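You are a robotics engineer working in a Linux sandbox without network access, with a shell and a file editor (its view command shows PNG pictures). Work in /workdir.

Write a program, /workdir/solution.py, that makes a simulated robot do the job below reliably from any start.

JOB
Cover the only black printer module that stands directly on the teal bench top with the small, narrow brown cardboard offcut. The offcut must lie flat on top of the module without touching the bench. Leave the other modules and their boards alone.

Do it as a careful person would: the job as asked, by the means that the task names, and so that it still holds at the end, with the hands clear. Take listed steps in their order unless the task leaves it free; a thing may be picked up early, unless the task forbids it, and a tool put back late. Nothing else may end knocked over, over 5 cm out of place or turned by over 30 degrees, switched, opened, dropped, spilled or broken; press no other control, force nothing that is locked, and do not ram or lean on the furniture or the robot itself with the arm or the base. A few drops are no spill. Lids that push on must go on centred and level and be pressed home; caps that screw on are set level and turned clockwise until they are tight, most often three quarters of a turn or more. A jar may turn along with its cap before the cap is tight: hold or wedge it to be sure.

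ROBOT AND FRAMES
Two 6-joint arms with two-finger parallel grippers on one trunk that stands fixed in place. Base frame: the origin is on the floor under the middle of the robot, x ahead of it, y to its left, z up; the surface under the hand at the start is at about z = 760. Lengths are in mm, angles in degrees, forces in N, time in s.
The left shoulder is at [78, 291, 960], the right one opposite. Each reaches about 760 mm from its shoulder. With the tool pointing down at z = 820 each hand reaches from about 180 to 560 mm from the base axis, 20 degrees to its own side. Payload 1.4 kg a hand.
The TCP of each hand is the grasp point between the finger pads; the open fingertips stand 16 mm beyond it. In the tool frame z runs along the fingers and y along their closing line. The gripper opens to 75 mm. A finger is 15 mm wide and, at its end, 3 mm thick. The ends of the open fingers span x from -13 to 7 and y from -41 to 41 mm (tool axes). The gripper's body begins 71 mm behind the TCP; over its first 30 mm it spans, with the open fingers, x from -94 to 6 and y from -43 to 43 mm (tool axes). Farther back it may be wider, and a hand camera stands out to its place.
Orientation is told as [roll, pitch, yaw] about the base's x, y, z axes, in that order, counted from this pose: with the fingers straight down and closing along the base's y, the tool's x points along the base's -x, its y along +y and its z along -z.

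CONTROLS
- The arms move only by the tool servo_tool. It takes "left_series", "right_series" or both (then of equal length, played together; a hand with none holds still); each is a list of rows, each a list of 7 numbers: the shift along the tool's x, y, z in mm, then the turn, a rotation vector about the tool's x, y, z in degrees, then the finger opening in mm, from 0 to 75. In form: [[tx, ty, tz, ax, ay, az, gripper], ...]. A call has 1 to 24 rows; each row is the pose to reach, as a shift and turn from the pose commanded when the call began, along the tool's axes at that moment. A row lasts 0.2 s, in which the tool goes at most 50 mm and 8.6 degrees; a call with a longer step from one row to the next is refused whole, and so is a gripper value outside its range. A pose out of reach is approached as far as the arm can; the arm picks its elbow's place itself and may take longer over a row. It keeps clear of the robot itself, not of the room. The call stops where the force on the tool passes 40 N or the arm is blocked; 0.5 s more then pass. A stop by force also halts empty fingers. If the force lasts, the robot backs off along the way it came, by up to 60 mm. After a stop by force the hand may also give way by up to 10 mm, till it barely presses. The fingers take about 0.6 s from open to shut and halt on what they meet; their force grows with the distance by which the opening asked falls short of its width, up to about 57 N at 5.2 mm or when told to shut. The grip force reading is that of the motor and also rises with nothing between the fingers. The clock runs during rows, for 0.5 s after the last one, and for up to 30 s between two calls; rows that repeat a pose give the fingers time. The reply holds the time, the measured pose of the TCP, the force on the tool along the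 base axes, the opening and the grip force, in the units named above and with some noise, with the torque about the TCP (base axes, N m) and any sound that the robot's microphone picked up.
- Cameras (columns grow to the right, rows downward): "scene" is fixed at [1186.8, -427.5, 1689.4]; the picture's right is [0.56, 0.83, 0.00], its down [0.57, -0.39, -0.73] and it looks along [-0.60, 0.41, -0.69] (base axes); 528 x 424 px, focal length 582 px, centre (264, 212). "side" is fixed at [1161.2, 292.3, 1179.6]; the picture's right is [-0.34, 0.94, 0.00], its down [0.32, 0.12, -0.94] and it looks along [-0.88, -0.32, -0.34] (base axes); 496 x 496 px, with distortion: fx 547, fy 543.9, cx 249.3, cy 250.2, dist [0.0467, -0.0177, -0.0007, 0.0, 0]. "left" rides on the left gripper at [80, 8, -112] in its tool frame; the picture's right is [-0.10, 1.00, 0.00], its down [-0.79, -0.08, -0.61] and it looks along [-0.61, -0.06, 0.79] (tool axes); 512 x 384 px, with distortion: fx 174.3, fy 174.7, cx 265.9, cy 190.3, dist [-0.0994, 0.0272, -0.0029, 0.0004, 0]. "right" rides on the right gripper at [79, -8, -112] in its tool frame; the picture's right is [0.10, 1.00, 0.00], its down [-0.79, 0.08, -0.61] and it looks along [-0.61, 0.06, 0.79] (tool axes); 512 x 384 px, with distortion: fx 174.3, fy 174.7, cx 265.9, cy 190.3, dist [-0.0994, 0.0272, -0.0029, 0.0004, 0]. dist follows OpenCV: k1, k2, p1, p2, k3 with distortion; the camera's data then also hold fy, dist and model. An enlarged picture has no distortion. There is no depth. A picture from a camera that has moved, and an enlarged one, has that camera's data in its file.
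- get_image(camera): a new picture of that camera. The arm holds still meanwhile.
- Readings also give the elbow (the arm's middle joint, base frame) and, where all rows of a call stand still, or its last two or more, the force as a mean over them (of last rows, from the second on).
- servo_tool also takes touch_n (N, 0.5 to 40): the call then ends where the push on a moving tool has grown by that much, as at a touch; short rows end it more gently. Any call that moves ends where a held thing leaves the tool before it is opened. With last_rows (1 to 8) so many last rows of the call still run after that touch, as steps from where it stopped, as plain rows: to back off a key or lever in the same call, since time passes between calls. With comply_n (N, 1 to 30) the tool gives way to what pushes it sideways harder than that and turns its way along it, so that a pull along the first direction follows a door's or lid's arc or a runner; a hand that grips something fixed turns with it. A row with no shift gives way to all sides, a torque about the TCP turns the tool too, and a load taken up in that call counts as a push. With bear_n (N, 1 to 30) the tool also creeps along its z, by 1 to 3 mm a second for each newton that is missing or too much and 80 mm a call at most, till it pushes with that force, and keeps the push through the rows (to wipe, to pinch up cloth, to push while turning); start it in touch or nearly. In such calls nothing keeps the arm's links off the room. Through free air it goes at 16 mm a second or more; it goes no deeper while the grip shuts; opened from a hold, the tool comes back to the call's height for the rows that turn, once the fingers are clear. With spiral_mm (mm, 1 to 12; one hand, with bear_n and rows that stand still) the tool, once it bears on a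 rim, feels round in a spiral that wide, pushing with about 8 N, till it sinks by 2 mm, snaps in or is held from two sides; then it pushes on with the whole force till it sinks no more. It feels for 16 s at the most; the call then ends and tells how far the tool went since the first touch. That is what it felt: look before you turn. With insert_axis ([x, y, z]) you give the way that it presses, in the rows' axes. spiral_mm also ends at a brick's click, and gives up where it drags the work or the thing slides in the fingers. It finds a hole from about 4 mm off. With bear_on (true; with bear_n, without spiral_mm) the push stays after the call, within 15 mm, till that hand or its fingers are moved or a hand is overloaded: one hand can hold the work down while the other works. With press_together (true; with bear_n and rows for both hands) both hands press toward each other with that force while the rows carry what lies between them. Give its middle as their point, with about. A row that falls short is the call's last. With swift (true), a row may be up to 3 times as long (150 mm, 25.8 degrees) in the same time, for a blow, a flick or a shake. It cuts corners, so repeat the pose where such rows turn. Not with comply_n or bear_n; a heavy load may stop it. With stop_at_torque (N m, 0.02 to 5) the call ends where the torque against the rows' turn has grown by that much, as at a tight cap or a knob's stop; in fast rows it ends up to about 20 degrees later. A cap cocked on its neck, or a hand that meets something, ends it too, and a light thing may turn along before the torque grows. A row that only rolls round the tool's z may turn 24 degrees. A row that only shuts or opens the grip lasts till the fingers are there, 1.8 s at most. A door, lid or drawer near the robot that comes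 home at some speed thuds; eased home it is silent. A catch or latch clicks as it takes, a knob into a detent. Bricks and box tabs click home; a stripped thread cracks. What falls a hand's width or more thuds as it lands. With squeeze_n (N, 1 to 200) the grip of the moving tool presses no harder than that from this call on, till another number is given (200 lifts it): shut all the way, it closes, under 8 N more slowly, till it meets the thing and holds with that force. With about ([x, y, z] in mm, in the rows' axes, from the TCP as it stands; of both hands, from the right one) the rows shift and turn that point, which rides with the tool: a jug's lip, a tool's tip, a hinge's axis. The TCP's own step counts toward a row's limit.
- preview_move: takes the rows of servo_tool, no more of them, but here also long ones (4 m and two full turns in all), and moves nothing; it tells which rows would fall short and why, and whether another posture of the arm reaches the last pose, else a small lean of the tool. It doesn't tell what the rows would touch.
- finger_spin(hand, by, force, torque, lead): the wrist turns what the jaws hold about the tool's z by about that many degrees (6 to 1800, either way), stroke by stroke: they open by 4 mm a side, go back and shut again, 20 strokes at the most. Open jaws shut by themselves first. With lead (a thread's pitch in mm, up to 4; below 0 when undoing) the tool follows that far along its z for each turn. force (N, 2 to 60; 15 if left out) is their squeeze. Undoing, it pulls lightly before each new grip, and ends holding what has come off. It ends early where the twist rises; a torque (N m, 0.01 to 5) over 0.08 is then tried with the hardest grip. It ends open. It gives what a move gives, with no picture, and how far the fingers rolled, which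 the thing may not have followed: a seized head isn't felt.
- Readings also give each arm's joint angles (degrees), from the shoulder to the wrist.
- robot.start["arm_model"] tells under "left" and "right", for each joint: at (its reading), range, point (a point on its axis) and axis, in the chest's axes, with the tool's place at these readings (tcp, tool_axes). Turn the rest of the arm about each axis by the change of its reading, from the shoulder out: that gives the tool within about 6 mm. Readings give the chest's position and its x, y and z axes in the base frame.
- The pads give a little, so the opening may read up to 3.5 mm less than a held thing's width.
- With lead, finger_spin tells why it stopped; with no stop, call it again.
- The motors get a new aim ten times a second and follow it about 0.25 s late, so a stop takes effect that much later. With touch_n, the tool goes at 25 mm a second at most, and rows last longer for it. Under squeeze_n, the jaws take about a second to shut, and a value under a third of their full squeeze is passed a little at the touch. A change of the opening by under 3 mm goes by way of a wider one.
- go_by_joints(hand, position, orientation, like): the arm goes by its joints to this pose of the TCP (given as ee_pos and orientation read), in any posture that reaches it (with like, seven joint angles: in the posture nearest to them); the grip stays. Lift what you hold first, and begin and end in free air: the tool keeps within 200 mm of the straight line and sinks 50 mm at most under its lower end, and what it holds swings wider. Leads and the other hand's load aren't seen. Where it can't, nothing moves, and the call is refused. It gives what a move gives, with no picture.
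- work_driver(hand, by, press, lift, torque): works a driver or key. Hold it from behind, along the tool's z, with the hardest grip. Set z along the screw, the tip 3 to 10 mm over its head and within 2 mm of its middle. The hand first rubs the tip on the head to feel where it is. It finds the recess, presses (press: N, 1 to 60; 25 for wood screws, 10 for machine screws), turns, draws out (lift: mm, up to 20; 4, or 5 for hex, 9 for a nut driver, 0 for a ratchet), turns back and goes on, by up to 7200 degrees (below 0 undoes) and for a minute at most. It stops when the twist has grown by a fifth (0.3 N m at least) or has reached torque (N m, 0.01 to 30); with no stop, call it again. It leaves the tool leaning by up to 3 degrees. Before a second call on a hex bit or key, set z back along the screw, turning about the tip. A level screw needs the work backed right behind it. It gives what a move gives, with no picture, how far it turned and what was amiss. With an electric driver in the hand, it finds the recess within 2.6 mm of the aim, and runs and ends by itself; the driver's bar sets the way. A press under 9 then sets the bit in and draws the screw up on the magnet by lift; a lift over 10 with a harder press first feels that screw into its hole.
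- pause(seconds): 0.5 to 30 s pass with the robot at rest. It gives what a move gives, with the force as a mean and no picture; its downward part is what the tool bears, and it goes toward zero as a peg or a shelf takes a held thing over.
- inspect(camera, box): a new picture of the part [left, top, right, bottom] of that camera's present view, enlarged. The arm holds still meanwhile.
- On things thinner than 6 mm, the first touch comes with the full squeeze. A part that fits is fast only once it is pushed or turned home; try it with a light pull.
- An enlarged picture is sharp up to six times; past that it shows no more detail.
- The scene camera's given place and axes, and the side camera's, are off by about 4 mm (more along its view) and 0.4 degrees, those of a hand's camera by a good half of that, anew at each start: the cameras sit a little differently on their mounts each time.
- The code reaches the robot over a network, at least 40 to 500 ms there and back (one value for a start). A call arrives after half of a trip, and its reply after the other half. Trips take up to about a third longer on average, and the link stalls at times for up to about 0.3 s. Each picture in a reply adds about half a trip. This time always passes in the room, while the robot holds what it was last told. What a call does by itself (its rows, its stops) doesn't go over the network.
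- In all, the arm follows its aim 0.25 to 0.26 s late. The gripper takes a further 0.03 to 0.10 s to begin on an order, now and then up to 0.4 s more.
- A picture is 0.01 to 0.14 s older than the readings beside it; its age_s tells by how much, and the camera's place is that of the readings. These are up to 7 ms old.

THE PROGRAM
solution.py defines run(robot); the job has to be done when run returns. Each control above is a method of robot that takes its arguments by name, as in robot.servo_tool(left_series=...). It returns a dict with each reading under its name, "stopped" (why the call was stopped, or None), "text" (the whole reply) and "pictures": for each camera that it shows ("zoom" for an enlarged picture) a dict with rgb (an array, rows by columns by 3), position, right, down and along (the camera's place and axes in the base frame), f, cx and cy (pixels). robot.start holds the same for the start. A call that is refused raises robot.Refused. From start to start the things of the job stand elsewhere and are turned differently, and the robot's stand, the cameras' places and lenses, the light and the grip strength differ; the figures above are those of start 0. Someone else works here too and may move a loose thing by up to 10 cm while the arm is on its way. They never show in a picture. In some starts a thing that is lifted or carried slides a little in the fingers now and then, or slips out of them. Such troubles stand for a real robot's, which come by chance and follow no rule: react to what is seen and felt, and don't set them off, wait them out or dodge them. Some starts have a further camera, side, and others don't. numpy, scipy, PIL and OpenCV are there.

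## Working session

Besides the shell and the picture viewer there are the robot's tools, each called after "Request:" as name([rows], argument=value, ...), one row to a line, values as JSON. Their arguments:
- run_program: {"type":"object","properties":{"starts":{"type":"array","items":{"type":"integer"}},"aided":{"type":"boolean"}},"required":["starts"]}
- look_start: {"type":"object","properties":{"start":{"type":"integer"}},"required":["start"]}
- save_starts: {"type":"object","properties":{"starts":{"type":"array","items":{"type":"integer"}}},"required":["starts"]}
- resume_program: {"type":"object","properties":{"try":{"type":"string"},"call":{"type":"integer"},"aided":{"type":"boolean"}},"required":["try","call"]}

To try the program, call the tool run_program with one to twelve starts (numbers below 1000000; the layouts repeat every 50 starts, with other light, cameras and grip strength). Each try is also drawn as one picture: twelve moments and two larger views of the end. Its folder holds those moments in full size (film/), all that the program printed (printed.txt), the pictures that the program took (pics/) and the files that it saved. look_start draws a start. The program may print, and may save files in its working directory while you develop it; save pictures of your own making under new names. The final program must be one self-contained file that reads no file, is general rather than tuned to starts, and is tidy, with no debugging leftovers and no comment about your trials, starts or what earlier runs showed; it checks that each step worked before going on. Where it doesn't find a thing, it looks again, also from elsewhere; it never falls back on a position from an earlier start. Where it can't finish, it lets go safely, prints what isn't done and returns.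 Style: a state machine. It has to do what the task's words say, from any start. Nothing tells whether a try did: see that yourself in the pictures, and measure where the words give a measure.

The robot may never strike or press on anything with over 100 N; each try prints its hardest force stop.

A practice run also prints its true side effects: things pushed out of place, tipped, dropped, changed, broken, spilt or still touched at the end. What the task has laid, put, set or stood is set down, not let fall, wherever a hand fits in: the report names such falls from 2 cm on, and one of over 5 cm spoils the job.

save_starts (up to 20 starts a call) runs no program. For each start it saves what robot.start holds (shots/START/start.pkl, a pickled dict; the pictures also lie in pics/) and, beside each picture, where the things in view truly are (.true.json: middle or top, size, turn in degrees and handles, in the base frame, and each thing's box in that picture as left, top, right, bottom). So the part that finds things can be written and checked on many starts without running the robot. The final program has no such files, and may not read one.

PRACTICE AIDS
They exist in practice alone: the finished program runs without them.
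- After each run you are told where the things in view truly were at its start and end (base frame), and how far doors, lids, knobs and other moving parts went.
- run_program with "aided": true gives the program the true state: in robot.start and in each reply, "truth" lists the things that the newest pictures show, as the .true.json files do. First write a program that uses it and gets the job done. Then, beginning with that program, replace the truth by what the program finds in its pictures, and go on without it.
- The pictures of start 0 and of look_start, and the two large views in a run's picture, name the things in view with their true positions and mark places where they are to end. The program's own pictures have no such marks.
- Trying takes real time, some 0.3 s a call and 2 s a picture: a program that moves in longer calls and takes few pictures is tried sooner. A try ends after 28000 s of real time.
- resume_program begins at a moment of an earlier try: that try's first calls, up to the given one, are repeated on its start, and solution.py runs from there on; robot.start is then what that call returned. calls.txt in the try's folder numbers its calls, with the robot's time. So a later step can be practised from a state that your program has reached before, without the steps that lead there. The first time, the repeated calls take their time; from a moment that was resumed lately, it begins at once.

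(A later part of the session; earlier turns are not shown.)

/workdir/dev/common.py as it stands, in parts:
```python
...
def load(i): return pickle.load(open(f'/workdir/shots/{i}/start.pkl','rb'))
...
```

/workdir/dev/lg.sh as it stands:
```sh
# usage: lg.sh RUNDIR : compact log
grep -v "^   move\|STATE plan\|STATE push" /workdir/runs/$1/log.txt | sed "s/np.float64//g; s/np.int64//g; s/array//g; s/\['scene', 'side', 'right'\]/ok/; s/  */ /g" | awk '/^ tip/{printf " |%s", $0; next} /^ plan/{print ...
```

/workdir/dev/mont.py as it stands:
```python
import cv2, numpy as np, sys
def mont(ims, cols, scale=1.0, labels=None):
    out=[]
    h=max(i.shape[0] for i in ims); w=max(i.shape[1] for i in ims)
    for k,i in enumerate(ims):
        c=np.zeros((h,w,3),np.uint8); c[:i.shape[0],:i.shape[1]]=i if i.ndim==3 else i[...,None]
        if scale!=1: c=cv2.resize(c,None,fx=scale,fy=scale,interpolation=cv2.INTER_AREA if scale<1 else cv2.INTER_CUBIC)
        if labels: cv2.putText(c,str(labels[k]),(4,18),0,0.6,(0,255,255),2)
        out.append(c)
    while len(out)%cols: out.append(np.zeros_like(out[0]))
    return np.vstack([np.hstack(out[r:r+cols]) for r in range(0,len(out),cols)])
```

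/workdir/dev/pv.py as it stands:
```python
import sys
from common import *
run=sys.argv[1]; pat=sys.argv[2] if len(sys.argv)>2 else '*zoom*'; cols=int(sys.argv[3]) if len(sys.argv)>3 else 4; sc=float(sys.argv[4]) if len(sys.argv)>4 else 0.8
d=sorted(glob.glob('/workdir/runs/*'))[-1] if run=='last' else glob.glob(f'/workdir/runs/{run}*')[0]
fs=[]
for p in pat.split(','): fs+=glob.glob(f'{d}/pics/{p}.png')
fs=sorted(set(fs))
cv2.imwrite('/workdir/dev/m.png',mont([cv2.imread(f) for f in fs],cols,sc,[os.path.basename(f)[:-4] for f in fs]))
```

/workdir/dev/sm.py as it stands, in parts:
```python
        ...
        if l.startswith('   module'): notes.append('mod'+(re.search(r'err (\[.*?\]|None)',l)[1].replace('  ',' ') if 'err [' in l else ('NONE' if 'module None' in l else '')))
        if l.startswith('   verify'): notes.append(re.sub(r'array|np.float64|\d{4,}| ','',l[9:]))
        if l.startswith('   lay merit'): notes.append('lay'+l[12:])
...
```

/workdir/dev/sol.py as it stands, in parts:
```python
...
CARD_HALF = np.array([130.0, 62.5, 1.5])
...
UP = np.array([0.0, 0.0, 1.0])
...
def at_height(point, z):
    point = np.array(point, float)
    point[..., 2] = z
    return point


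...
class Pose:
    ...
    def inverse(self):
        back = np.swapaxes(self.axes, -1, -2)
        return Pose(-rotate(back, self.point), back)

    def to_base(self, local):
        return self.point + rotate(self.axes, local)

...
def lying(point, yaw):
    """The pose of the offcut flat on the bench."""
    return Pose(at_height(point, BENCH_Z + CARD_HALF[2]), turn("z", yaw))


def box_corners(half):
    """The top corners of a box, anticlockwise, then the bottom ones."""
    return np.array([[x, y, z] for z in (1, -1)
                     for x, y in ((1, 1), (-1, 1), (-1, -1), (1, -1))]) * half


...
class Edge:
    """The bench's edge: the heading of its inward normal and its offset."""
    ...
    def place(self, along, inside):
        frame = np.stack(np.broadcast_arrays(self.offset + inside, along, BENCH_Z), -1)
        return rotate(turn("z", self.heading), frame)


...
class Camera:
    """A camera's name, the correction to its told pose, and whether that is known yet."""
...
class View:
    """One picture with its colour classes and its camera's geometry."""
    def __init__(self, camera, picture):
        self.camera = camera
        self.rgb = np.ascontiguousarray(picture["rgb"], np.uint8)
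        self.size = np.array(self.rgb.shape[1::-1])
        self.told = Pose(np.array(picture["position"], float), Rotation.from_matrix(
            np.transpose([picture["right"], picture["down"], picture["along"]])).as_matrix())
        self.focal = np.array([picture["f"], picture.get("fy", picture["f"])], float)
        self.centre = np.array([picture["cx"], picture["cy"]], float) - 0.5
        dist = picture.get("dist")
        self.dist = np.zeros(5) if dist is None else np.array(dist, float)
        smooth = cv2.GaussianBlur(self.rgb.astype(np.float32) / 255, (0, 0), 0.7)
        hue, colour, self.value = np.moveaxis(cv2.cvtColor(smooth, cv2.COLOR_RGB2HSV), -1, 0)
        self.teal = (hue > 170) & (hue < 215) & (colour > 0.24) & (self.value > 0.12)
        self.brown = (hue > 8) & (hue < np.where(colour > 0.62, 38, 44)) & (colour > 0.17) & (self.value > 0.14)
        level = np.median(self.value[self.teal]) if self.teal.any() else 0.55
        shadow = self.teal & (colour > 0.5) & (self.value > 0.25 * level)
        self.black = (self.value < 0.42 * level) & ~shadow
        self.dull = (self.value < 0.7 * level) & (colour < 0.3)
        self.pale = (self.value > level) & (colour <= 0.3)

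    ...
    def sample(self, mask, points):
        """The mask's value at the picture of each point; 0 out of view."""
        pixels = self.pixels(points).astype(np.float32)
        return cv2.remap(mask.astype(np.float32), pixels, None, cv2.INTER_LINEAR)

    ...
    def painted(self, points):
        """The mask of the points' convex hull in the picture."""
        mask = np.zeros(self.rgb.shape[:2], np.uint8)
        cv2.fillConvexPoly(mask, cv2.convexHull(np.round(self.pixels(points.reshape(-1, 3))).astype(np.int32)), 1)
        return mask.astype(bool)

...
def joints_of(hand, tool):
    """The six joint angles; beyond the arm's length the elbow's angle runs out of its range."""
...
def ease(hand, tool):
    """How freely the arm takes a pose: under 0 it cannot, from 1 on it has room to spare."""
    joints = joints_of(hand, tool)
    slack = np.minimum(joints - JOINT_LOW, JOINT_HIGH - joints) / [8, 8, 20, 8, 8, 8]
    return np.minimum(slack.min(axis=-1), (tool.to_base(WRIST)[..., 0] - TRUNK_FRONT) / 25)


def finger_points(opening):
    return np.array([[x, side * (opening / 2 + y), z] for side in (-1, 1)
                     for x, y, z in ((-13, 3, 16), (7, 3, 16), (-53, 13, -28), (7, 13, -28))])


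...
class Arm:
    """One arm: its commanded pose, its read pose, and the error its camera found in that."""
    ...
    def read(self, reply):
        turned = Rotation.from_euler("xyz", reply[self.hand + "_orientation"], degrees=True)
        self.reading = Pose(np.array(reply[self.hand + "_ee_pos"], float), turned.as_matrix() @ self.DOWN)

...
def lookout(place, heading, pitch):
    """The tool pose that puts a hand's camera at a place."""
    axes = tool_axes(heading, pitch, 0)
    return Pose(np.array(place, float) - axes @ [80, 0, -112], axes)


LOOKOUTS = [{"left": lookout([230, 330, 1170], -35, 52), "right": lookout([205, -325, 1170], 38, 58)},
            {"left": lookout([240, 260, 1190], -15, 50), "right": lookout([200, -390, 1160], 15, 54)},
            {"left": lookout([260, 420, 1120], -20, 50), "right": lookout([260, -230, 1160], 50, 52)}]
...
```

```bash
cd /workdir/dev; python3 sm.py 016
```

```text
start11 {'scsileri': 2, 'scsiri': 14, 'scsi': 2} maxerr [5.5 3.2 1.6] minin 70 grip (array([108.6, -40.2,  -0.5]), array([2.1, 2.9, 1.1]), 5) 
      mod[-1.1 0.2] mod[ 5.5 -0.7] lay [0.9] (([0.4,-0.7,0.7]),(0.))
start13 {'scsileri': 2, 'scsiri': 10, 'siri': 1, 'scsi': 4} maxerr [1.7 2.  1.4] minin 62 grip (array([110. ,  19. ,  -1.9]), array([3.9, 2.2, 2.5]), 5) 
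      mod[-4.3 -5. ] mod[-1.6 -3. ] lay [0.9] (([1.,1.4,0.9]),(0.))
start14 {'scsileri': 1, 'scsiri': 4, 'scsi': 6, 'scri': 1, 'sc': 10, 'scle': 2, 'scleri': 5} maxerr [88.9 50.1 23.3] minin -41 grip (array([-43.8,  43.7,  35.9]), array([0., 0., 0.]), 1) 
      mod[ 3. -4.4] mod[ 4.5 -1.4] lost@pinch mod[ 4.5 -0.5] lost@pinch mod[ 5. -1.] mod[ 5. -0.8] mod[ 5.1 -0.6] mod[5.2 0.5] mod[5.2 0.9]
start15 {'scsileri': 2, 'scsi': 1, 'scsiri': 11} maxerr [6.9 4.5 1.5] minin 64 grip (array([109.9,   4.6,  -3.4]), array([1.1, 1.9, 4.8]), 6) 
      mod[-0. 1.] mod[0.1 1.8] lay [1.] (([0.6,1.1,0.6]),(0.))
start16 {'scsileri': 2, 'scsi': 4, 'scsiri': 9} maxerr [23.5 18.6  1. ] minin 58 grip (array([-108.5,    8.4,    4.6]), array([19.7,  3.8, 11.5]), 6) 
      mod[14.3 -4.2] mod[ 10.4 -10.8] lay [1.] (([0.7,-1.3,0.5]),(0.))
start17 {'scsileri': 2, 'scsiri': 13, 'scsi': 7} maxerr [2.2 9.  2.1] minin 57 grip (array([107.3,  40.7,  -4.9]), array([4.7, 2.1, 3.6]), 6) 
      mod[7.3 5.1] mod[7.2 4.6] lay [1.] (([-1.,1.7,1.6]),(0.))
start18 {'scsileri': 2, 'scsi': 14, 'scsiri': 10} maxerr [5.4 3.3 0.8] minin 75 grip (array([-108.3,   42.4,   -0.2]), array([1.7, 8.2, 6.5]), 7) 
      mod[ 3.7 -0.8] mod[5.2 1.7] lay [1.] (([0.9,1.2,0.3]),(0.))
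start19 {'scsileri': 2, 'scsiri': 15} maxerr [3.2 1.7 0.5] minin 73 grip (array([107.6,  26.8,   0.4]), array([9.4, 4.5, 5.7]), 5) 
      mod[-0.4 2.9] mod[1.4 2.6] lay [0.9] (([-0.6,1.2,-0.1]),(0.))
start20 {'scsileri': 2, 'scsiri': 16} maxerr [4.7 2.7 1.3] minin 51 grip (array([108.3,  40.1,   6. ]), array([16.4,  5.1,  8.1]), 5) 
      mod[-1.1 -1. ] mod[ 2.1 -3.9] lay [0.9] (([0.1,-0.3,0.8]),(0.))
start21 {'scsileri': 2, 'scsiri': 21, 'scsi': 2} maxerr [5.7 5.7 0.6] minin 72 grip (array([105.9,  40.7,  -2.9]), array([11.6,  0.6,  1. ]), 6) 
      mod[ 6.1 -0.1] mod[ 9.8 -4.1] lay [0.9] (([0.6,0.5,-0.2]),(0.))
start22 {'scsileri': 2, 'scsiri': 14} maxerr [4.8 3.7 0.5] minin 57 grip (array([110. ,  39.9,  -4. ]), array([0.7, 5.6, 8.3]), 5) 
      mod[-4.3 -5. ] left@pinch mod[-1.8 -9.2] lay [1.] (([-0.4,0.6,-0.1]),(0.))
start23 {'scsileri': 2, 'scsiri': 16, 'sc': 2, 'scri': 2, 'scsi': 1} maxerr [ 4.7 10.   1.4] minin 74 grip (array([-109.2,   30.7,   -2.5]), array([4.5, 3.6, 5.8]), 5) 
      mod[6.7 3.4] mod[2. 2.8] lay [0.9] (([-0.3,-1.2,-1.3]),(0.))
```

```bash
cd /workdir/dev; ls ../runs/016_start14/pics/*.png | xargs -n1 basename | tr '\n' ' ' | cut -c1-3000; python3 pv.py 016_start14 '018_right,12[0-9]_*,13[0-9]_*,14[0-9]_*' 4 0.8
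```

```text
000_left.png 000_right.png 000_scene.png 000_side.png 008_scene.png 009_zoom.png 010_side.png 011_zoom.png 012_left.png 013_zoom.png 014_right.png 015_zoom.png 016_scene.png 017_left.png 018_right.png 019_zoom.png 020_zoom.png 021_zoom.png 022_zoom.png 023_zoom.png 028_zoom.png 029_zoom.png 030_zoom.png 031_left.png 033_left.png 037_zoom.png 039_zoom.png 040_zoom.png 042_zoom.png 043_zoom.png 044_zoom.png 047_zoom.png 048_zoom.png 049_zoom.png 052_zoom.png 053_zoom.png 054_zoom.png 056_zoom.png 057_zoom.png 059_zoom.png 061_zoom.png 062_zoom.png 063_zoom.png 066_zoom.png 067_side.png 068_zoom.png 070_zoom.png 071_side.png 072_zoom.png 075_zoom.png 076_side.png 077_zoom.png 086_zoom.png 087_side.png 088_zoom.png 089_left.png 090_left.png 095_zoom.png 096_side.png 097_zoom.png 100_zoom.png 101_side.png 102_zoom.png 104_zoom.png 106_side.png 107_zoom.png 115_zoom.png 116_side.png 117_zoom.png 119_left.png 120_zoom.png 122_zoom.png 123_side.png 124_zoom.png 132_zoom.png 133_side.png 134_zoom.png 135_scene.png 136_zoom.png 137_zoom.png 138_zoom.png 146_scene.png 147_zoom.png 148_side.png 149_left.png 150_zoom.png 151_zoom.png 152_scene.png 153_left.png 154_right.png 155_zoom.png 156_zoom.png 157_zoom.png 158_zoom.png 159_zoom.png 164_zoom.png 165_side.png 166_zoom.png 167_left.png 168_zoom.png 170_zoom.png 171_side.png 173_zoom.png 180_zoom.png 181_side.png 182_zoom.png 183_scene.png 184_zoom.png 185_zoom.png 186_zoom.png 187_right.png 188_zoom.png 189_zoom.png 190_zoom.png 191_side.png 192_zoom.png 193_zoom.png 194_zoom.png 202_scene.png 203_zoom.png 204_zoom.png 205_left.png 206_zoom.png 207_zoom.png 208_scene.png 209_left.png 210_right.png 211_zoom.png 212_zoom.png 213_zoom.png 214_zoom.png 215_zoom.png 220_zoom.png 221_side.png 222_zoom.png 223_left.png 224_zoom.png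 226_zoom.png 227_side.png 228_zoom.png 235_zoom.png 236_side.png 237_zoom.png 238_scene.png 239_zoom.png 240_zoom.png 241_zoom.png 242_right.png 243_zoom.png 244_zoom.png 245_zoom.png 246_side.png 247_zoom.png 248_zoom.png 249_zoom.png 257_scene.png 258_zoom.png 259_zoom.png 260_left.png 261_zoom.png 262_zoom.png 263_scene.png 264_left.png 265_right.png 266_zoom.png 267_zoom.png 268_zoom.png 269_zoom.png 270_zoom.png 271_scene.png 272_zoom.png 273_zoom.png 274_zoom.png 275_zoom.png 276_scene.png 277_left.png 278_right.png 279_zoom.png 280_zoom.png 281_zoom.png 282_zoom.png 283_zoom.png 284_scene.png 285_zoom.png 286_zoom.png 287_zoom.png 288_zoom.png 289_scene.png 290_left.png 291_right.png 292_zoom.png 293_zoom.png 294_zoom.png 295_zoom.png 296_zoom.png 297_scene.png 298_zoom.png 299_zoom.png 300_zoom.png 301_zoom.png 302_scene.png 303_left.png 304_right.png 305_zoom.png 306_zoom.png 307_zoom.png 308_zoom.png 309_zoom.png 310_scene.png 311_zoom.png 312_zoom.png 313_zoom.png 314_zoom.png 315_scene.png 316_left.png 317_right.png 318_zoom.png 319_zoom.png 320_zoom.png 321_zoom.png 322_zoom.png 
```

View /workdir/dev/m.png

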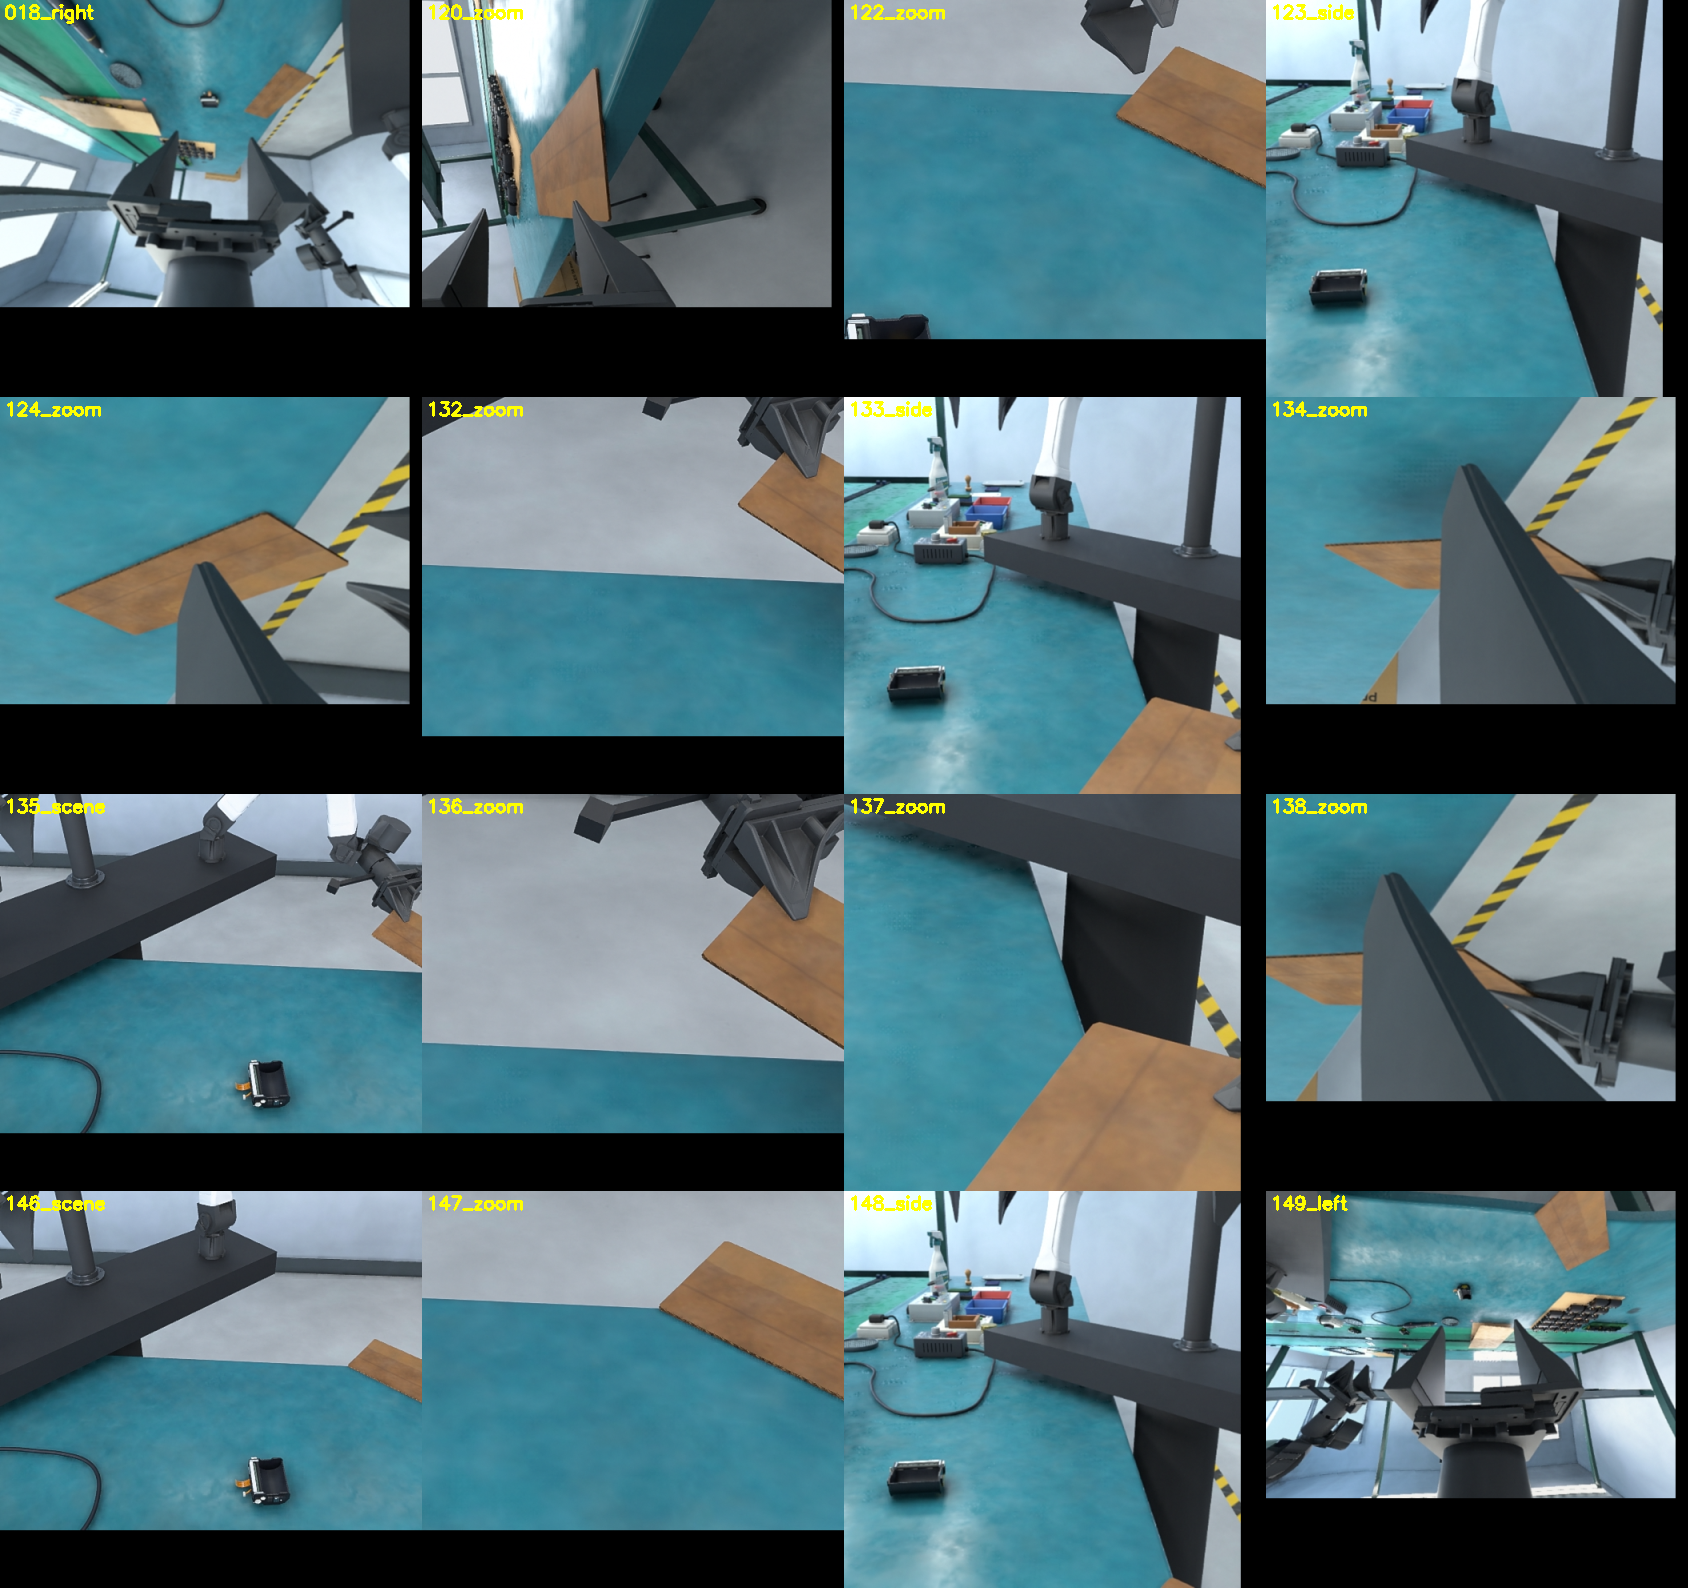

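```bash
cd /workdir/dev
sh lg.sh 016_start16 200 | cut -c1-170; sh lg.sh 016_start18 200 | tail -42 | head -22 | cut -c1-200; python3 - <<E
from common import *
print([i for i in range(30) if 'side' not in load(i)['pictures']])
L=pickle.load(open('layouts.pkl','rb'))
for i,(c,y,m,e) in L.items(): print(i,np.round(c[:2]),round(y),np.round(m[:2]),round(e), np.round(load(i)['pictures']['scene']['position']), np.round(load(i)['pictures']['side']['position']) if 'side' in load(i)['pictures'] else None)
E
```

```text
STATE survey
 card [581.5 163.] None err [ 5.5 -5. 0.5] -0.0 0 ['scene', 'side', 'right']
 module [ 717.5 -199.5 776. ] err [14.3 -4.2] edge (-44.8, 191, 107) {'right': ([ -4.1, -10.3, 2.5, 1.7, -5.3, -1.6]), 'left': ([-0.6, -0.5, 1.2, 1.2, 1.7, 0.2])} | plan 
STATE touch_down
 card [581.5 162.1] (525, 108, 46) err [ 5.5 -5.9 0.5] 0.1 0 ['scene', 'side']
 register True [ 2.9 0.6 -3.5 2. 0.2 0. ]
 down [ 0.7 -1. 1.5]
 card [581.7 161.9] (525, 108, 46) err [ 5.7 -6.1 0.5] 0.1 0 ['scene', 'side']
 card [587. 179.5] (541, 99, 42) err [ 6. -6.5 0.5] 0.1 0 ok | tip [-42.1 -66.1 2.1] | plan merit -0.84 (([15, 10, 0]), (90), ([-42., -63.]), 91, (90.0), 61, False)
 card [598.6 221.4] (579, 78, 32) err [ 5.6 -6.6 0.5] -0.5 0 ok | tip [-40.5 -65. 1.4] | plan merit 0.24 (([15, 10, 0]), (90), ([-41., -63.]), 103, (40.0), 49, False)
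 card [605.2 247.5] (602, 64, 24) err [ 5.2 -6.5 0.5] -0.1 0 ['scene', 'side'] | tip [-45.8 -63. 2. ] | plan merit 0.75 None
STATE pinch
 card [607.1 255.1] (609, 60, 22) err [ 5.1 -6.9 0.5] -0.4 0 ok
 register True [ 6.8 -6.7 0.3 -1.4 2.3 0.5]
 card [607.3 255.] (609, 61, 22) err [ 5.3 -7. 0.5] -0.4 0 ok
 card [602.3 253.1 852.8] 13.0 (604, 58, 21) err [ 6.3 -6.9 0.8] 0.4 13 ok
 grip [-108.5 8.4 4.6] tilt 13.0 [-2.1 1. -4.8 0.8 -0.1 -0.6]
STATE carry
 module [ 710.1 -201.7 776. ] err [ 10.4 -10.8] edge None {'right': ([ -5.5, -10.8, -2.3, 1.9, -5.4, -1.8]), 'left': ([ 7.6, -7.3, 5.8, -1.4, 2.3, 0.5])}
 lay merit [1.]
 card [ 732.5 -212.6 853. ] 8.8 (365, 479, 19) err [ 23.5 -18.6 -1. ] -1.4 8 ['scene', 'side']
 grip [-128.2 4.6 11.7] tilt 8.8 [ 17.1 -5.6 -12.8 3. 0.1 -1.3]
STATE lay
 lay 35.0 [-22.5 10.9 -20.7 -1.8 -2.1 1.3]
 card [ 697.2 -193.2 833.6] 5.6 (354, 440, 20) err [ 6.2 -10.2 0.6] 0.4 6 ok
 grip [-108.6 7.4 15. ] tilt 5.6 [-17.2 8.7 0.2 -0.1 -0.9 1.5]
 lay 35.0 [12.8 -8.6 -1.3 -0.1 0.6 -0.5]
 card [ 707.8 -201. 831.2] 5.6 (356, 453, 20) err [ 5.8 -10. 0.2] 0.4 6 ok
 grip [-108.6 8.1 16.1] tilt 5.6 [-0.5 -0.6 -1.2 -0.1 0.2 -0. ]
 lay 35.0 [ 2.3 -0.7 1. 0.4 0.3 -0.6]
 lay 12 [ 2.3 -0.7 -22. 0.4 0.3 -0.6]
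 card [ 709.5 -202.7 807.5] 6.0 (356, 456, 20) err [ 5.5 -10.7 0.5] 0.4 6 ok
 grip [-108.7 7.5 15.4] tilt 6.0 [ 0.6 0.5 1.1 -0.2 -0.2 0.1]
 lay 12 [ 0.5 1. 1.7 0.2 -0.2 -0.6]
 lay 0 [ 0.5 1. -10.3 0.2 -0.2 -0.6]
 card [ 711. -203.7 798.8] 6.1 (356, 457, 20) err [ 6. -10.7 -0.2] 0.3 6 ok
 grip [-108.7 7.8 15.2] tilt 6.1 [-0.3 -0.4 0. 0.3 -0. -0.2]
 lay 0 [-0.9 2. -1.6 0. -0.1 -0.5]
STATE verify
 card [ 710.8 -203. 794. ] 0.0 (357, 457, 20) err [ 5.8 -10. 1. ] 0.2 0 ['scene', 'side', 'right']
 verify (([ 0.7, -1.3, 0.5]), (0.048045205360619375))
 card [693.8 311.5] (711, 92, 22) err [-4.2 0.5 0.5] 0.1 0 ['scene', 'side'] | tip [-63.5 -71.5 -8.1] | plan merit 0.15 (([30, 10, 0]), (90), ([ -0., -63.]), 97, (50.0), 85, True)
STATE touch_down
 card [694.5 312.5 761.6] 0.0 (712, 92, 22) err [-4.5 0.5 0.6] -0.3 0 ['scene', 'side']
 register True [-5.9 -0.6 10.8 -0.7 -0.6 1.4]
 down [2.5 0.4 6.7]
 card [694.5 312.4 761.6] 0.0 (712, 92, 22) err [-4.5 0.4 0.6] -0.3 0 ['scene', 'side']
 card [700.7 332.6 761.6] 0.0 (731, 82, 21) err [-5.3 -1.4 0.6] 0.3 0 ['scene', 'side'] | tip [ 2.5 -67.4 5.6] | plan merit 0.68 None
STATE pinch
 card [704.6 344.7 761.6] 0.0 (742, 76, 20) err [-5.4 0.7 0.6] 0.1 0 ['scene', 'side'] | plan merit 0.88 None
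STATE pinch
 card [704.6 344.7 761.6] 0.0 (742, 76, 20) err [-5.4 0.7 0.6] 0.1 0 ['scene', 'side']
 register True [-12.3 -1.8 6.7 -1.2 -1.8 0.6]
 card [704.6 344.6 761.6] 0.0 (742, 76, 20) err [-5.4 0.6 0.6] 0.1 0 ['scene', 'side']
 card [702. 343.2 835.3] 5.6 (739, 75, 20) err [-5. 1.2 0.3] -0.0 6 ok
 grip [-108.3 42.4 -0.2] tilt 5.6 [-1.7 0.4 0. -0.4 0.6 -0. ]
STATE carry
 module [ 619. -182.1 776. ] err [5.2 1.7] edge None {'right': ([-2.6, -5. , 4.7, -2.1, 2. , 0.6]), 'left': ([-12. , -3.3, 3. , -1.2, -1.8, 0.6])}
 lay merit [1.]
 card [ 605.3 -181.9 863.5] 5.0 (300, 379, 1) err [-4.7 -2.9 0.5] -0.2 5 ok
 grip [-109.7 48. -5.6] tilt 5.0 [-0.8 -4.6 5.9 -0.3 -0.2 0.9]
STATE lay
 lay 35.0 [ 13.7 -0.2 -31.3 1. 0.5 -1.6]
[]
0 [470. 135.] -15 [ 596. -132.] 149 [1187. -428. 1689.] [1161.  292. 1180.]
1 [620. 172.] 110 [ 570. -200.] 181 [1120.  429. 1328.] [1086. -562. 1137.]
2 [409.   1.] 110 [ 461. -221.] 184 [ 998.  374. 1329.] [ 992.  991. 1184.]
3 [520. 134.] 119 [608. -83.] 176 [1263. -251. 1610.] [ 717.  805. 1222.]
4 [387.  54.] 31 [ 681. -131.] 182 [1058.  103. 1516.] [1525.  498. 1173.]
5 [476. 105.] -177 [ 631. -244.] 177 [1071. -655. 1782.] [1240.  327. 1251.]
6 [416.  40.] 11 [ 484. -152.] 164 [1317.  549. 1514.] [ 122.  887. 1050.]
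7 [696. 142.] -172 [ 738. -175.] 234 [1102.  198. 1554.] [1044. -674. 1115.]
8 [405.  82.] -132 [ 458. -187.] 174 [ 991.  -13. 1317.] [ 123. -633. 1224.]
9 [486.  62.] -128 [613. -90.] 173 [1046. -191. 1297.] [ 102.  598. 1113.]
10 [460. 120.] 160 [ 595. -163.] 130 [ 943. -299. 1519.] [ 952.  766. 1118.]
11 [494. 110.] -30 [ 530. -193.] 186 [ 709. -394. 1576.] [1144.  956. 1152.]
12 [692. 214.] 35 [ 719. -246.] 225 [ -40. -809. 2209.] [1380.  451. 1165.]
13 [593. 165.] -87 [ 544. -158.] 194 [1112. -121. 1349.] [ 987. 1120. 1302.]
14 [376. 107.] -152 [585. -42.] 138 [ 828. -370. 1370.] [ 911.  542. 1131.]
15 [513.  55.] -14 [ 583. -279.] 226 [ 778. -446. 1590.] [-148. 1052. 1290.]
16 [576. 168.] -179 [ 709. -187.] 177 [1155.  375. 1384.] [ 141. 1087. 1194.]
17 [534.  81.] -118 [ 606. -206.] 188 [1142.  207. 1379.] [ 755.  845. 1077.]
18 [630.  87.] -153 [ 624. -180.] 170 [ 937.  510. 1505.] [1282.  -16. 1131.]
19 [620. 241.] -47 [ 528. -185.] 178 [1146.  192. 1354.] [1360. -596. 1103.]
20 [526. 181.] -117 [ 523. -186.] 175 [1050. -147. 1425.] [1439.  598. 1275.]
21 [496. 126.] 135 [ 555. -112.] 187 [1027.  422. 1336.] [1826.  460. 1451.]
22 [525.  11.] -114 [ 620. -210.] 233 [ 980.   74. 1495.] [1472. -577. 1126.]
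23 [455.  99.] 37 [ 573. -137.] 129 [ 900. -169. 1475.] [ 158. -634. 1111.]
24 [524. 224.] -124 [ 456. -233.] 139 [ 711.  550. 1591.] [ 411. -777. 1050.]
25 [448.  63.] -25 [ 531. -278.] 191 [1090.   49. 1449.] [1717.  837. 1346.]
26 [548. 166.] 156 [ 634. -206.] 190 [ 950. -259. 1555.] [1553. -417. 1096.]
27 [528. 139.] 90 [ 598. -131.] 178 [1014.  538. 1383.] [1726.  816. 1556.]
28 [493. 107.] -84 [705. -38.] 191 [ 672.  726. 1449.] [1227.  127. 1164.]
29 [424. 135.] 68 [614.  25.] 143 [ 888.  106. 1510.] [ 849.  672. 1048.]
```

```bash
cd /workdir/dev; cat > t7.py <<'E'
from common import *
exec(open('sol.py').read().split('# DEV hooks')[0])
np.set_printoptions(precision=1, suppress=True, linewidth=200)
L=pickle.load(open('layouts.pkl','rb'))
pic=load(0)['pictures']['right']
v=View(Camera('right',np.zeros(6)),pic)
# camera in tool frame
st=load(0); a=Arm.__new__(Arm); a.hand='right'; a.read(st)
cam=a.reading.inverse()@v.told
print(cam.point,cam.axes)
hand=np.zeros(v.rgb.shape[:2],bool)
fp=finger_points(75)
for s in (fp[:4],fp[4:]):
    s=np.vstack([s,s[2:]+[0,0,-43],s[2:]*[1,1.3,1]+[0,0,-43]])
    hand|=v.painted(a.reading.to_base(s))
hand[235:,130:400]=True
im=v.rgb[...,::-1].copy(); im[hand]=im[hand]//2+np.uint8([0,0,100]); cv2.imwrite('m.png',im)
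free=cv2.erode(np.uint8(~hand),np.ones((15,15),np.uint8),borderValue=0).astype(np.float32)
pts={'card':[],'mod':[],'pinch':[],'lift':[],'hover':[]}
for i,(c,y,m,e) in L.items():
    pts['card']+=list(lying(np.array(c),y).to_base(box_corners(CARD_HALF)[:4]))
    pts['mod']+=list(np.array(m)+box_corners(np.array([50,50,16]))[:4])
    pts['hover']+=list(at_height(np.array(m)+box_corners(np.array([100,100,16]))[:4],860))
    E=Edge(-45,e)
    for al in (550,650,750,830):
        for ins in (-70,180):
            pts['pinch'].append(E.place(al,ins)); pts['lift'].append(E.place(al,ins)+100*UP)
pts={k:np.array(p) for k,p in pts.items()}
def score(t):
    v.told=t@cam
    return {k:v.sample(free,p[None]).mean() for k,p in pts.items()}
res=[]
for x in (160,200,240,280):
  for y in (-400,-325,-250):
    for z in (1120,1170,1220,1270):
      for h in (30,38,46):
        for p in (40,44,48,52,58):
            t=lookout([x,y,z],h,p); e=ease('right',t)
            if e>0.3:
                s=score(t); res.append((sum(s.values()),x,y,z,h,p,round(float(e),2),{k:round(float(q),2) for k,q in s.items()},t.point.round(),joints_of('right',t).round()))
res.sort(key=lambda r:-r[0])
for r in res[:25]: print(r)
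print(score(LOOKOUTS[0]['right']),LOOKOUTS[0]['right'].point,joints_of('right',LOOKOUTS[0]['right']))
E
OMP_NUM_THREADS=1 python3 t7.py | sed 's/np.float32//g; s/np.float64//g; s/array//g'
```

```text
[  80.1   -7.  -112.7] [[ 0.1 -0.8 -0.6]
 [ 1.   0.1  0.1]
 [ 0.  -0.6  0.8]]
((4.9833336), 200, -400, 1120, 38, 44, 1.48, {'card': 1.0, 'mod': 1.0, 'pinch': 1.0, 'lift': 1.0, 'hover': 0.98}, ([ 307., -316., 1100.]), ([-22., -21., 100.,  73.,  52., -50.]))
((4.95), 200, -400, 1170, 30, 44, 0.83, {'card': 1.0, 'mod': 0.98, 'pinch': 1.0, 'lift': 1.0, 'hover': 0.97}, ([ 318., -332., 1150.]), ([-23., -15.,  84.,  79.,  55., -43.]))
((4.948177), 200, -400, 1120, 30, 40, 1.32, {'card': 1.0, 'mod': 0.98, 'pinch': 1.0, 'lift': 1.0, 'hover': 0.97}, ([ 319., -331., 1109.]), ([-25., -22., 101.,  67.,  51., -43.]))
((4.9333334), 160, -250, 1120, 30, 48, 0.33, {'card': 1.0, 'mod': 0.98, 'pinch': 1.0, 'lift': 0.98, 'hover': 0.97}, ([ 276., -183., 1090.]), ([ 28., -29., 108.,  60.,  88.,  -2.]))
((4.9333334), 200, -400, 1120, 38, 40, 1.2, {'card': 1.0, 'mod': 0.97, 'pinch': 1.0, 'lift': 1.0, 'hover': 0.97}, ([ 308., -316., 1109.]), ([-24., -22., 100.,  73.,  47., -51.]))
((4.9291663), 240, -400, 1120, 38, 44, 2.22, {'card': 1.0, 'mod': 0.98, 'pinch': 1.0, 'lift': 0.99, 'hover': 0.97}, ([ 347., -316., 1100.]), ([-18., -14.,  95.,  68.,  53., -46.]))
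((4.9275837), 160, -250, 1170, 30, 52, 0.63, {'card': 1.0, 'mod': 0.99, 'pinch': 1.0, 'lift': 0.98, 'hover': 0.96}, ([ 274., -184., 1131.]), ([ 28., -22.,  91.,  73.,  89.,  -2.]))
((4.916667), 160, -325, 1170, 30, 48, 0.33, {'card': 1.0, 'mod': 0.99, 'pinch': 1.0, 'lift': 0.95, 'hover': 0.98}, ([ 276., -258., 1140.]), ([  1., -26.,  92.,  76.,  71., -22.]))
((4.9166665), 200, -400, 1120, 46, 40, 0.77, {'card': 1.0, 'mod': 0.96, 'pinch': 1.0, 'lift': 1.0, 'hover': 0.96}, ([ 295., -301., 1109.]), ([-24., -21.,  98.,  80.,  44., -60.]))
((4.9152584), 240, -400, 1170, 38, 48, 0.57, {'card': 1.0, 'mod': 0.98, 'pinch': 1.0, 'lift': 0.97, 'hover': 0.97}, ([ 346., -317., 1140.]), ([-16.,  -7.,  78.,  81.,  57., -46.]))
((4.9083333), 200, -325, 1120, 38, 44, 1.48, {'card': 1.0, 'mod': 0.97, 'pinch': 1.0, 'lift': 0.98, 'hover': 0.96}, ([ 307., -241., 1100.]), ([  1., -27., 105.,  62.,  65., -27.]))
((4.9063597), 160, -325, 1120, 30, 48, 0.33, {'card': 1.0, 'mod': 1.0, 'pinch': 1.0, 'lift': 0.91, 'hover': 0.99}, ([ 276., -258., 1090.]), ([  1., -32., 108.,  66.,  71., -22.]))
((4.9), 240, -400, 1120, 38, 40, 2.41, {'card': 0.99, 'mod': 0.96, 'pinch': 1.0, 'lift': 1.0, 'hover': 0.95}, ([ 348., -316., 1109.]), ([-20., -15.,  96.,  67.,  49., -46.]))
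((4.8952026), 240, -325, 1120, 38, 48, 3.13, {'card': 1.0, 'mod': 0.97, 'pinch': 1.0, 'lift': 0.98, 'hover': 0.95}, ([ 346., -242., 1090.]), ([  2., -17.,  99.,  61.,  67., -28.]))
((4.8939047), 200, -325, 1170, 38, 48, 1.43, {'card': 1.0, 'mod': 0.97, 'pinch': 1.0, 'lift': 0.98, 'hover': 0.95}, ([ 306., -242., 1140.]), ([  3., -19.,  88.,  75.,  67., -28.]))
((4.8916664), 160, -250, 1170, 30, 48, 0.33, {'card': 0.98, 'mod': 0.97, 'pinch': 1.0, 'lift': 1.0, 'hover': 0.95}, ([ 276., -183., 1140.]), ([ 28., -24.,  92.,  70.,  88.,  -2.]))
((4.888021), 280, -400, 1120, 38, 44, 2.64, {'card': 1.0, 'mod': 0.97, 'pinch': 1.0, 'lift': 0.97, 'hover': 0.95}, ([ 387., -316., 1100.]), ([-15.,  -6.,  90.,  65.,  55., -43.]))
((4.886198), 240, -400, 1120, 38, 48, 2.04, {'card': 1.0, 'mod': 1.0, 'pinch': 1.0, 'lift': 0.91, 'hover': 0.98}, ([ 346., -317., 1090.]), ([-16., -12.,  95.,  70.,  57., -46.]))
((4.883333), 240, -400, 1170, 38, 44, 0.76, {'card': 1.0, 'mod': 0.96, 'pinch': 1.0, 'lift': 1.0, 'hover': 0.93}, ([ 347., -316., 1150.]), ([-18.,  -8.,  78.,  80.,  53., -46.]))
((4.8826823), 200, -250, 1170, 30, 52, 1.98, {'card': 0.98, 'mod': 0.97, 'pinch': 1.0, 'lift': 0.98, 'hover': 0.95}, ([ 314., -184., 1131.]), ([ 23., -15.,  87.,  70.,  86.,  -6.]))
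((4.882499), 160, -325, 1170, 30, 52, 0.63, {'card': 1.0, 'mod': 1.0, 'pinch': 0.98, 'lift': 0.91, 'hover': 0.99}, ([ 274., -259., 1131.]), ([  3., -24.,  92.,  78.,  74., -22.]))
((4.881938), 200, -400, 1120, 38, 48, 1.48, {'card': 1.0, 'mod': 1.0, 'pinch': 1.0, 'lift': 0.88, 'hover': 1.0}, ([ 306., -317., 1090.]), ([-20., -19., 100.,  74.,  56., -50.]))
((4.875), 240, -400, 1120, 46, 40, 1.59, {'card': 1.0, 'mod': 0.95, 'pinch': 1.0, 'lift': 1.0, 'hover': 0.93}, ([ 335., -301., 1109.]), ([-19., -14.,  95.,  73.,  46., -55.]))
((4.8703656), 240, -400, 1170, 38, 52, 0.4, {'card': 1.0, 'mod': 1.0, 'pinch': 1.0, 'lift': 0.9, 'hover': 0.98}, ([ 344., -319., 1131.]), ([-15.,  -6.,  78.,  83.,  61., -46.]))
((4.8673825), 200, -250, 1120, 30, 48, 1.93, {'card': 0.98, 'mod': 0.97, 'pinch': 1.0, 'lift': 0.98, 'hover': 0.95}, ([ 316., -183., 1090.]), ([ 22., -22., 104.,  56.,  85.,  -6.]))
{'card': (0.98541665), 'mod': (1.0), 'pinch': (0.7728597), 'lift': (0.6452352), 'hover': (0.9291667)} [ 305.2 -246.7 1117.4] [  6.1 -14.   86.5  79.6  73.8 -27.8]
```

View /workdir/dev/m.png

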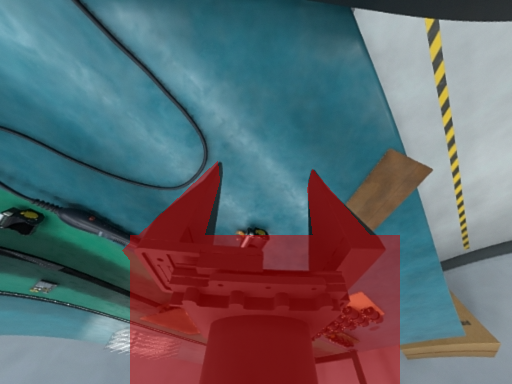

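```bash
cd /workdir/dev; cat t5.py; ls ../runs/016_start16/pics/*.png | xargs -n1 basename | tr '\n' ' ' | tail -c 620; python3 - <<E
from common import *
L=pickle.load(open('layouts.pkl','rb'))
print(sorted(round(float(np.hypot(m[0]-60,m[1]-300))) for c,y,m,e in L.values()))
E
```

```text
from sol import *
import pickle,time,sys
np.set_printoptions(precision=1,suppress=True,linewidth=250)
L=pickle.load(open('layouts.pkl','rb'))
class NoClutter:
    def gap(s,p): return np.full(p.shape[:-1],500.)
def sim(card,tip,way,d,c):
    for _ in range(int(d/2)):
        lever=at_height(tip-card.point,0); rate=np.cross(lever,way)[2]/(c*c+lever@lever)
        card=lying(card.point+2*(way-rate*np.cross(UP,lever)),card.yaw+2*np.degrees(rate)); tip=tip+2*way
    return card,tip
for i in eval(sys.argv[1]):
    p,yaw,mod,off=L[i]; site=Site(Edge(-45,off),NoClutter(),mod); t=time.process_time(); P=PushPlanner(site); card=lying(p,yaw); t0=time.process_time()-t
    st=lambda c:'(%d,%d,%d)'%(site.edge.along(c.point),site.edge.inside(c.point),wrap(c.yaw-135,180))
    s=st(card); push=None; n=0
    while n<30:
        m=pinch_options('left',card[None],site)[1][0]
        if m>0.5: break
        n+=1; new=P.start(card); on=P.go_on(card,tip,push) if push else None
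        push=on if on and (not new or on.cost<new.cost+10) else new
        if push is None: s+=' NONE'; break
        if push.fresh: tip=push.contact; s+=' %s|%s %s L%d c%d:'%(st(card),push.hand[0],push.style,push.length,push.cost)
        card,tip=sim(card,tip,push.way,min(push.length,50),float(sys.argv[2])); s+='.'
    print(i,s,st(card),'m%.2f'%m,'t %.1f %.1f'%(t0,(time.process_time()-t-t0)/max(n,1)),flush=True)
left.png 032_left.png 037_zoom.png 038_zoom.png 039_zoom.png 042_zoom.png 043_zoom.png 044_zoom.png 046_zoom.png 047_zoom.png 048_zoom.png 051_zoom.png 052_zoom.png 053_zoom.png 061_zoom.png 062_zoom.png 063_zoom.png 064_left.png 065_zoom.png 068_zoom.png 069_zoom.png 070_zoom.png 077_zoom.png 078_zoom.png 079_zoom.png 081_zoom.png 082_zoom.png 083_zoom.png 087_zoom.png 088_zoom.png 090_zoom.png 092_zoom.png 093_zoom.png 094_zoom.png 096_zoom.png 097_zoom.png 098_zoom.png 101_zoom.png 102_zoom.png 103_zoom.png 105_zoom.png 106_zoom.png 107_zoom.png 116_zoom.png 117_zoom.png 118_left.png 119_zoom.png 120_zoom.png [619, 620, 627, 629, 644, 658, 664, 667, 669, 671, 674, 674, 677, 681, 688, 689, 708, 714, 728, 741, 744, 746, 756, 757, 765, 780, 788, 812, 828, 856]
```

```bash
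cd /workdir/dev; python3 pv.py 016_start16 '07[7-9]_*,08[7-9]_*,09[0-8]_*' 3 0.8
```

```text
(no output)
```

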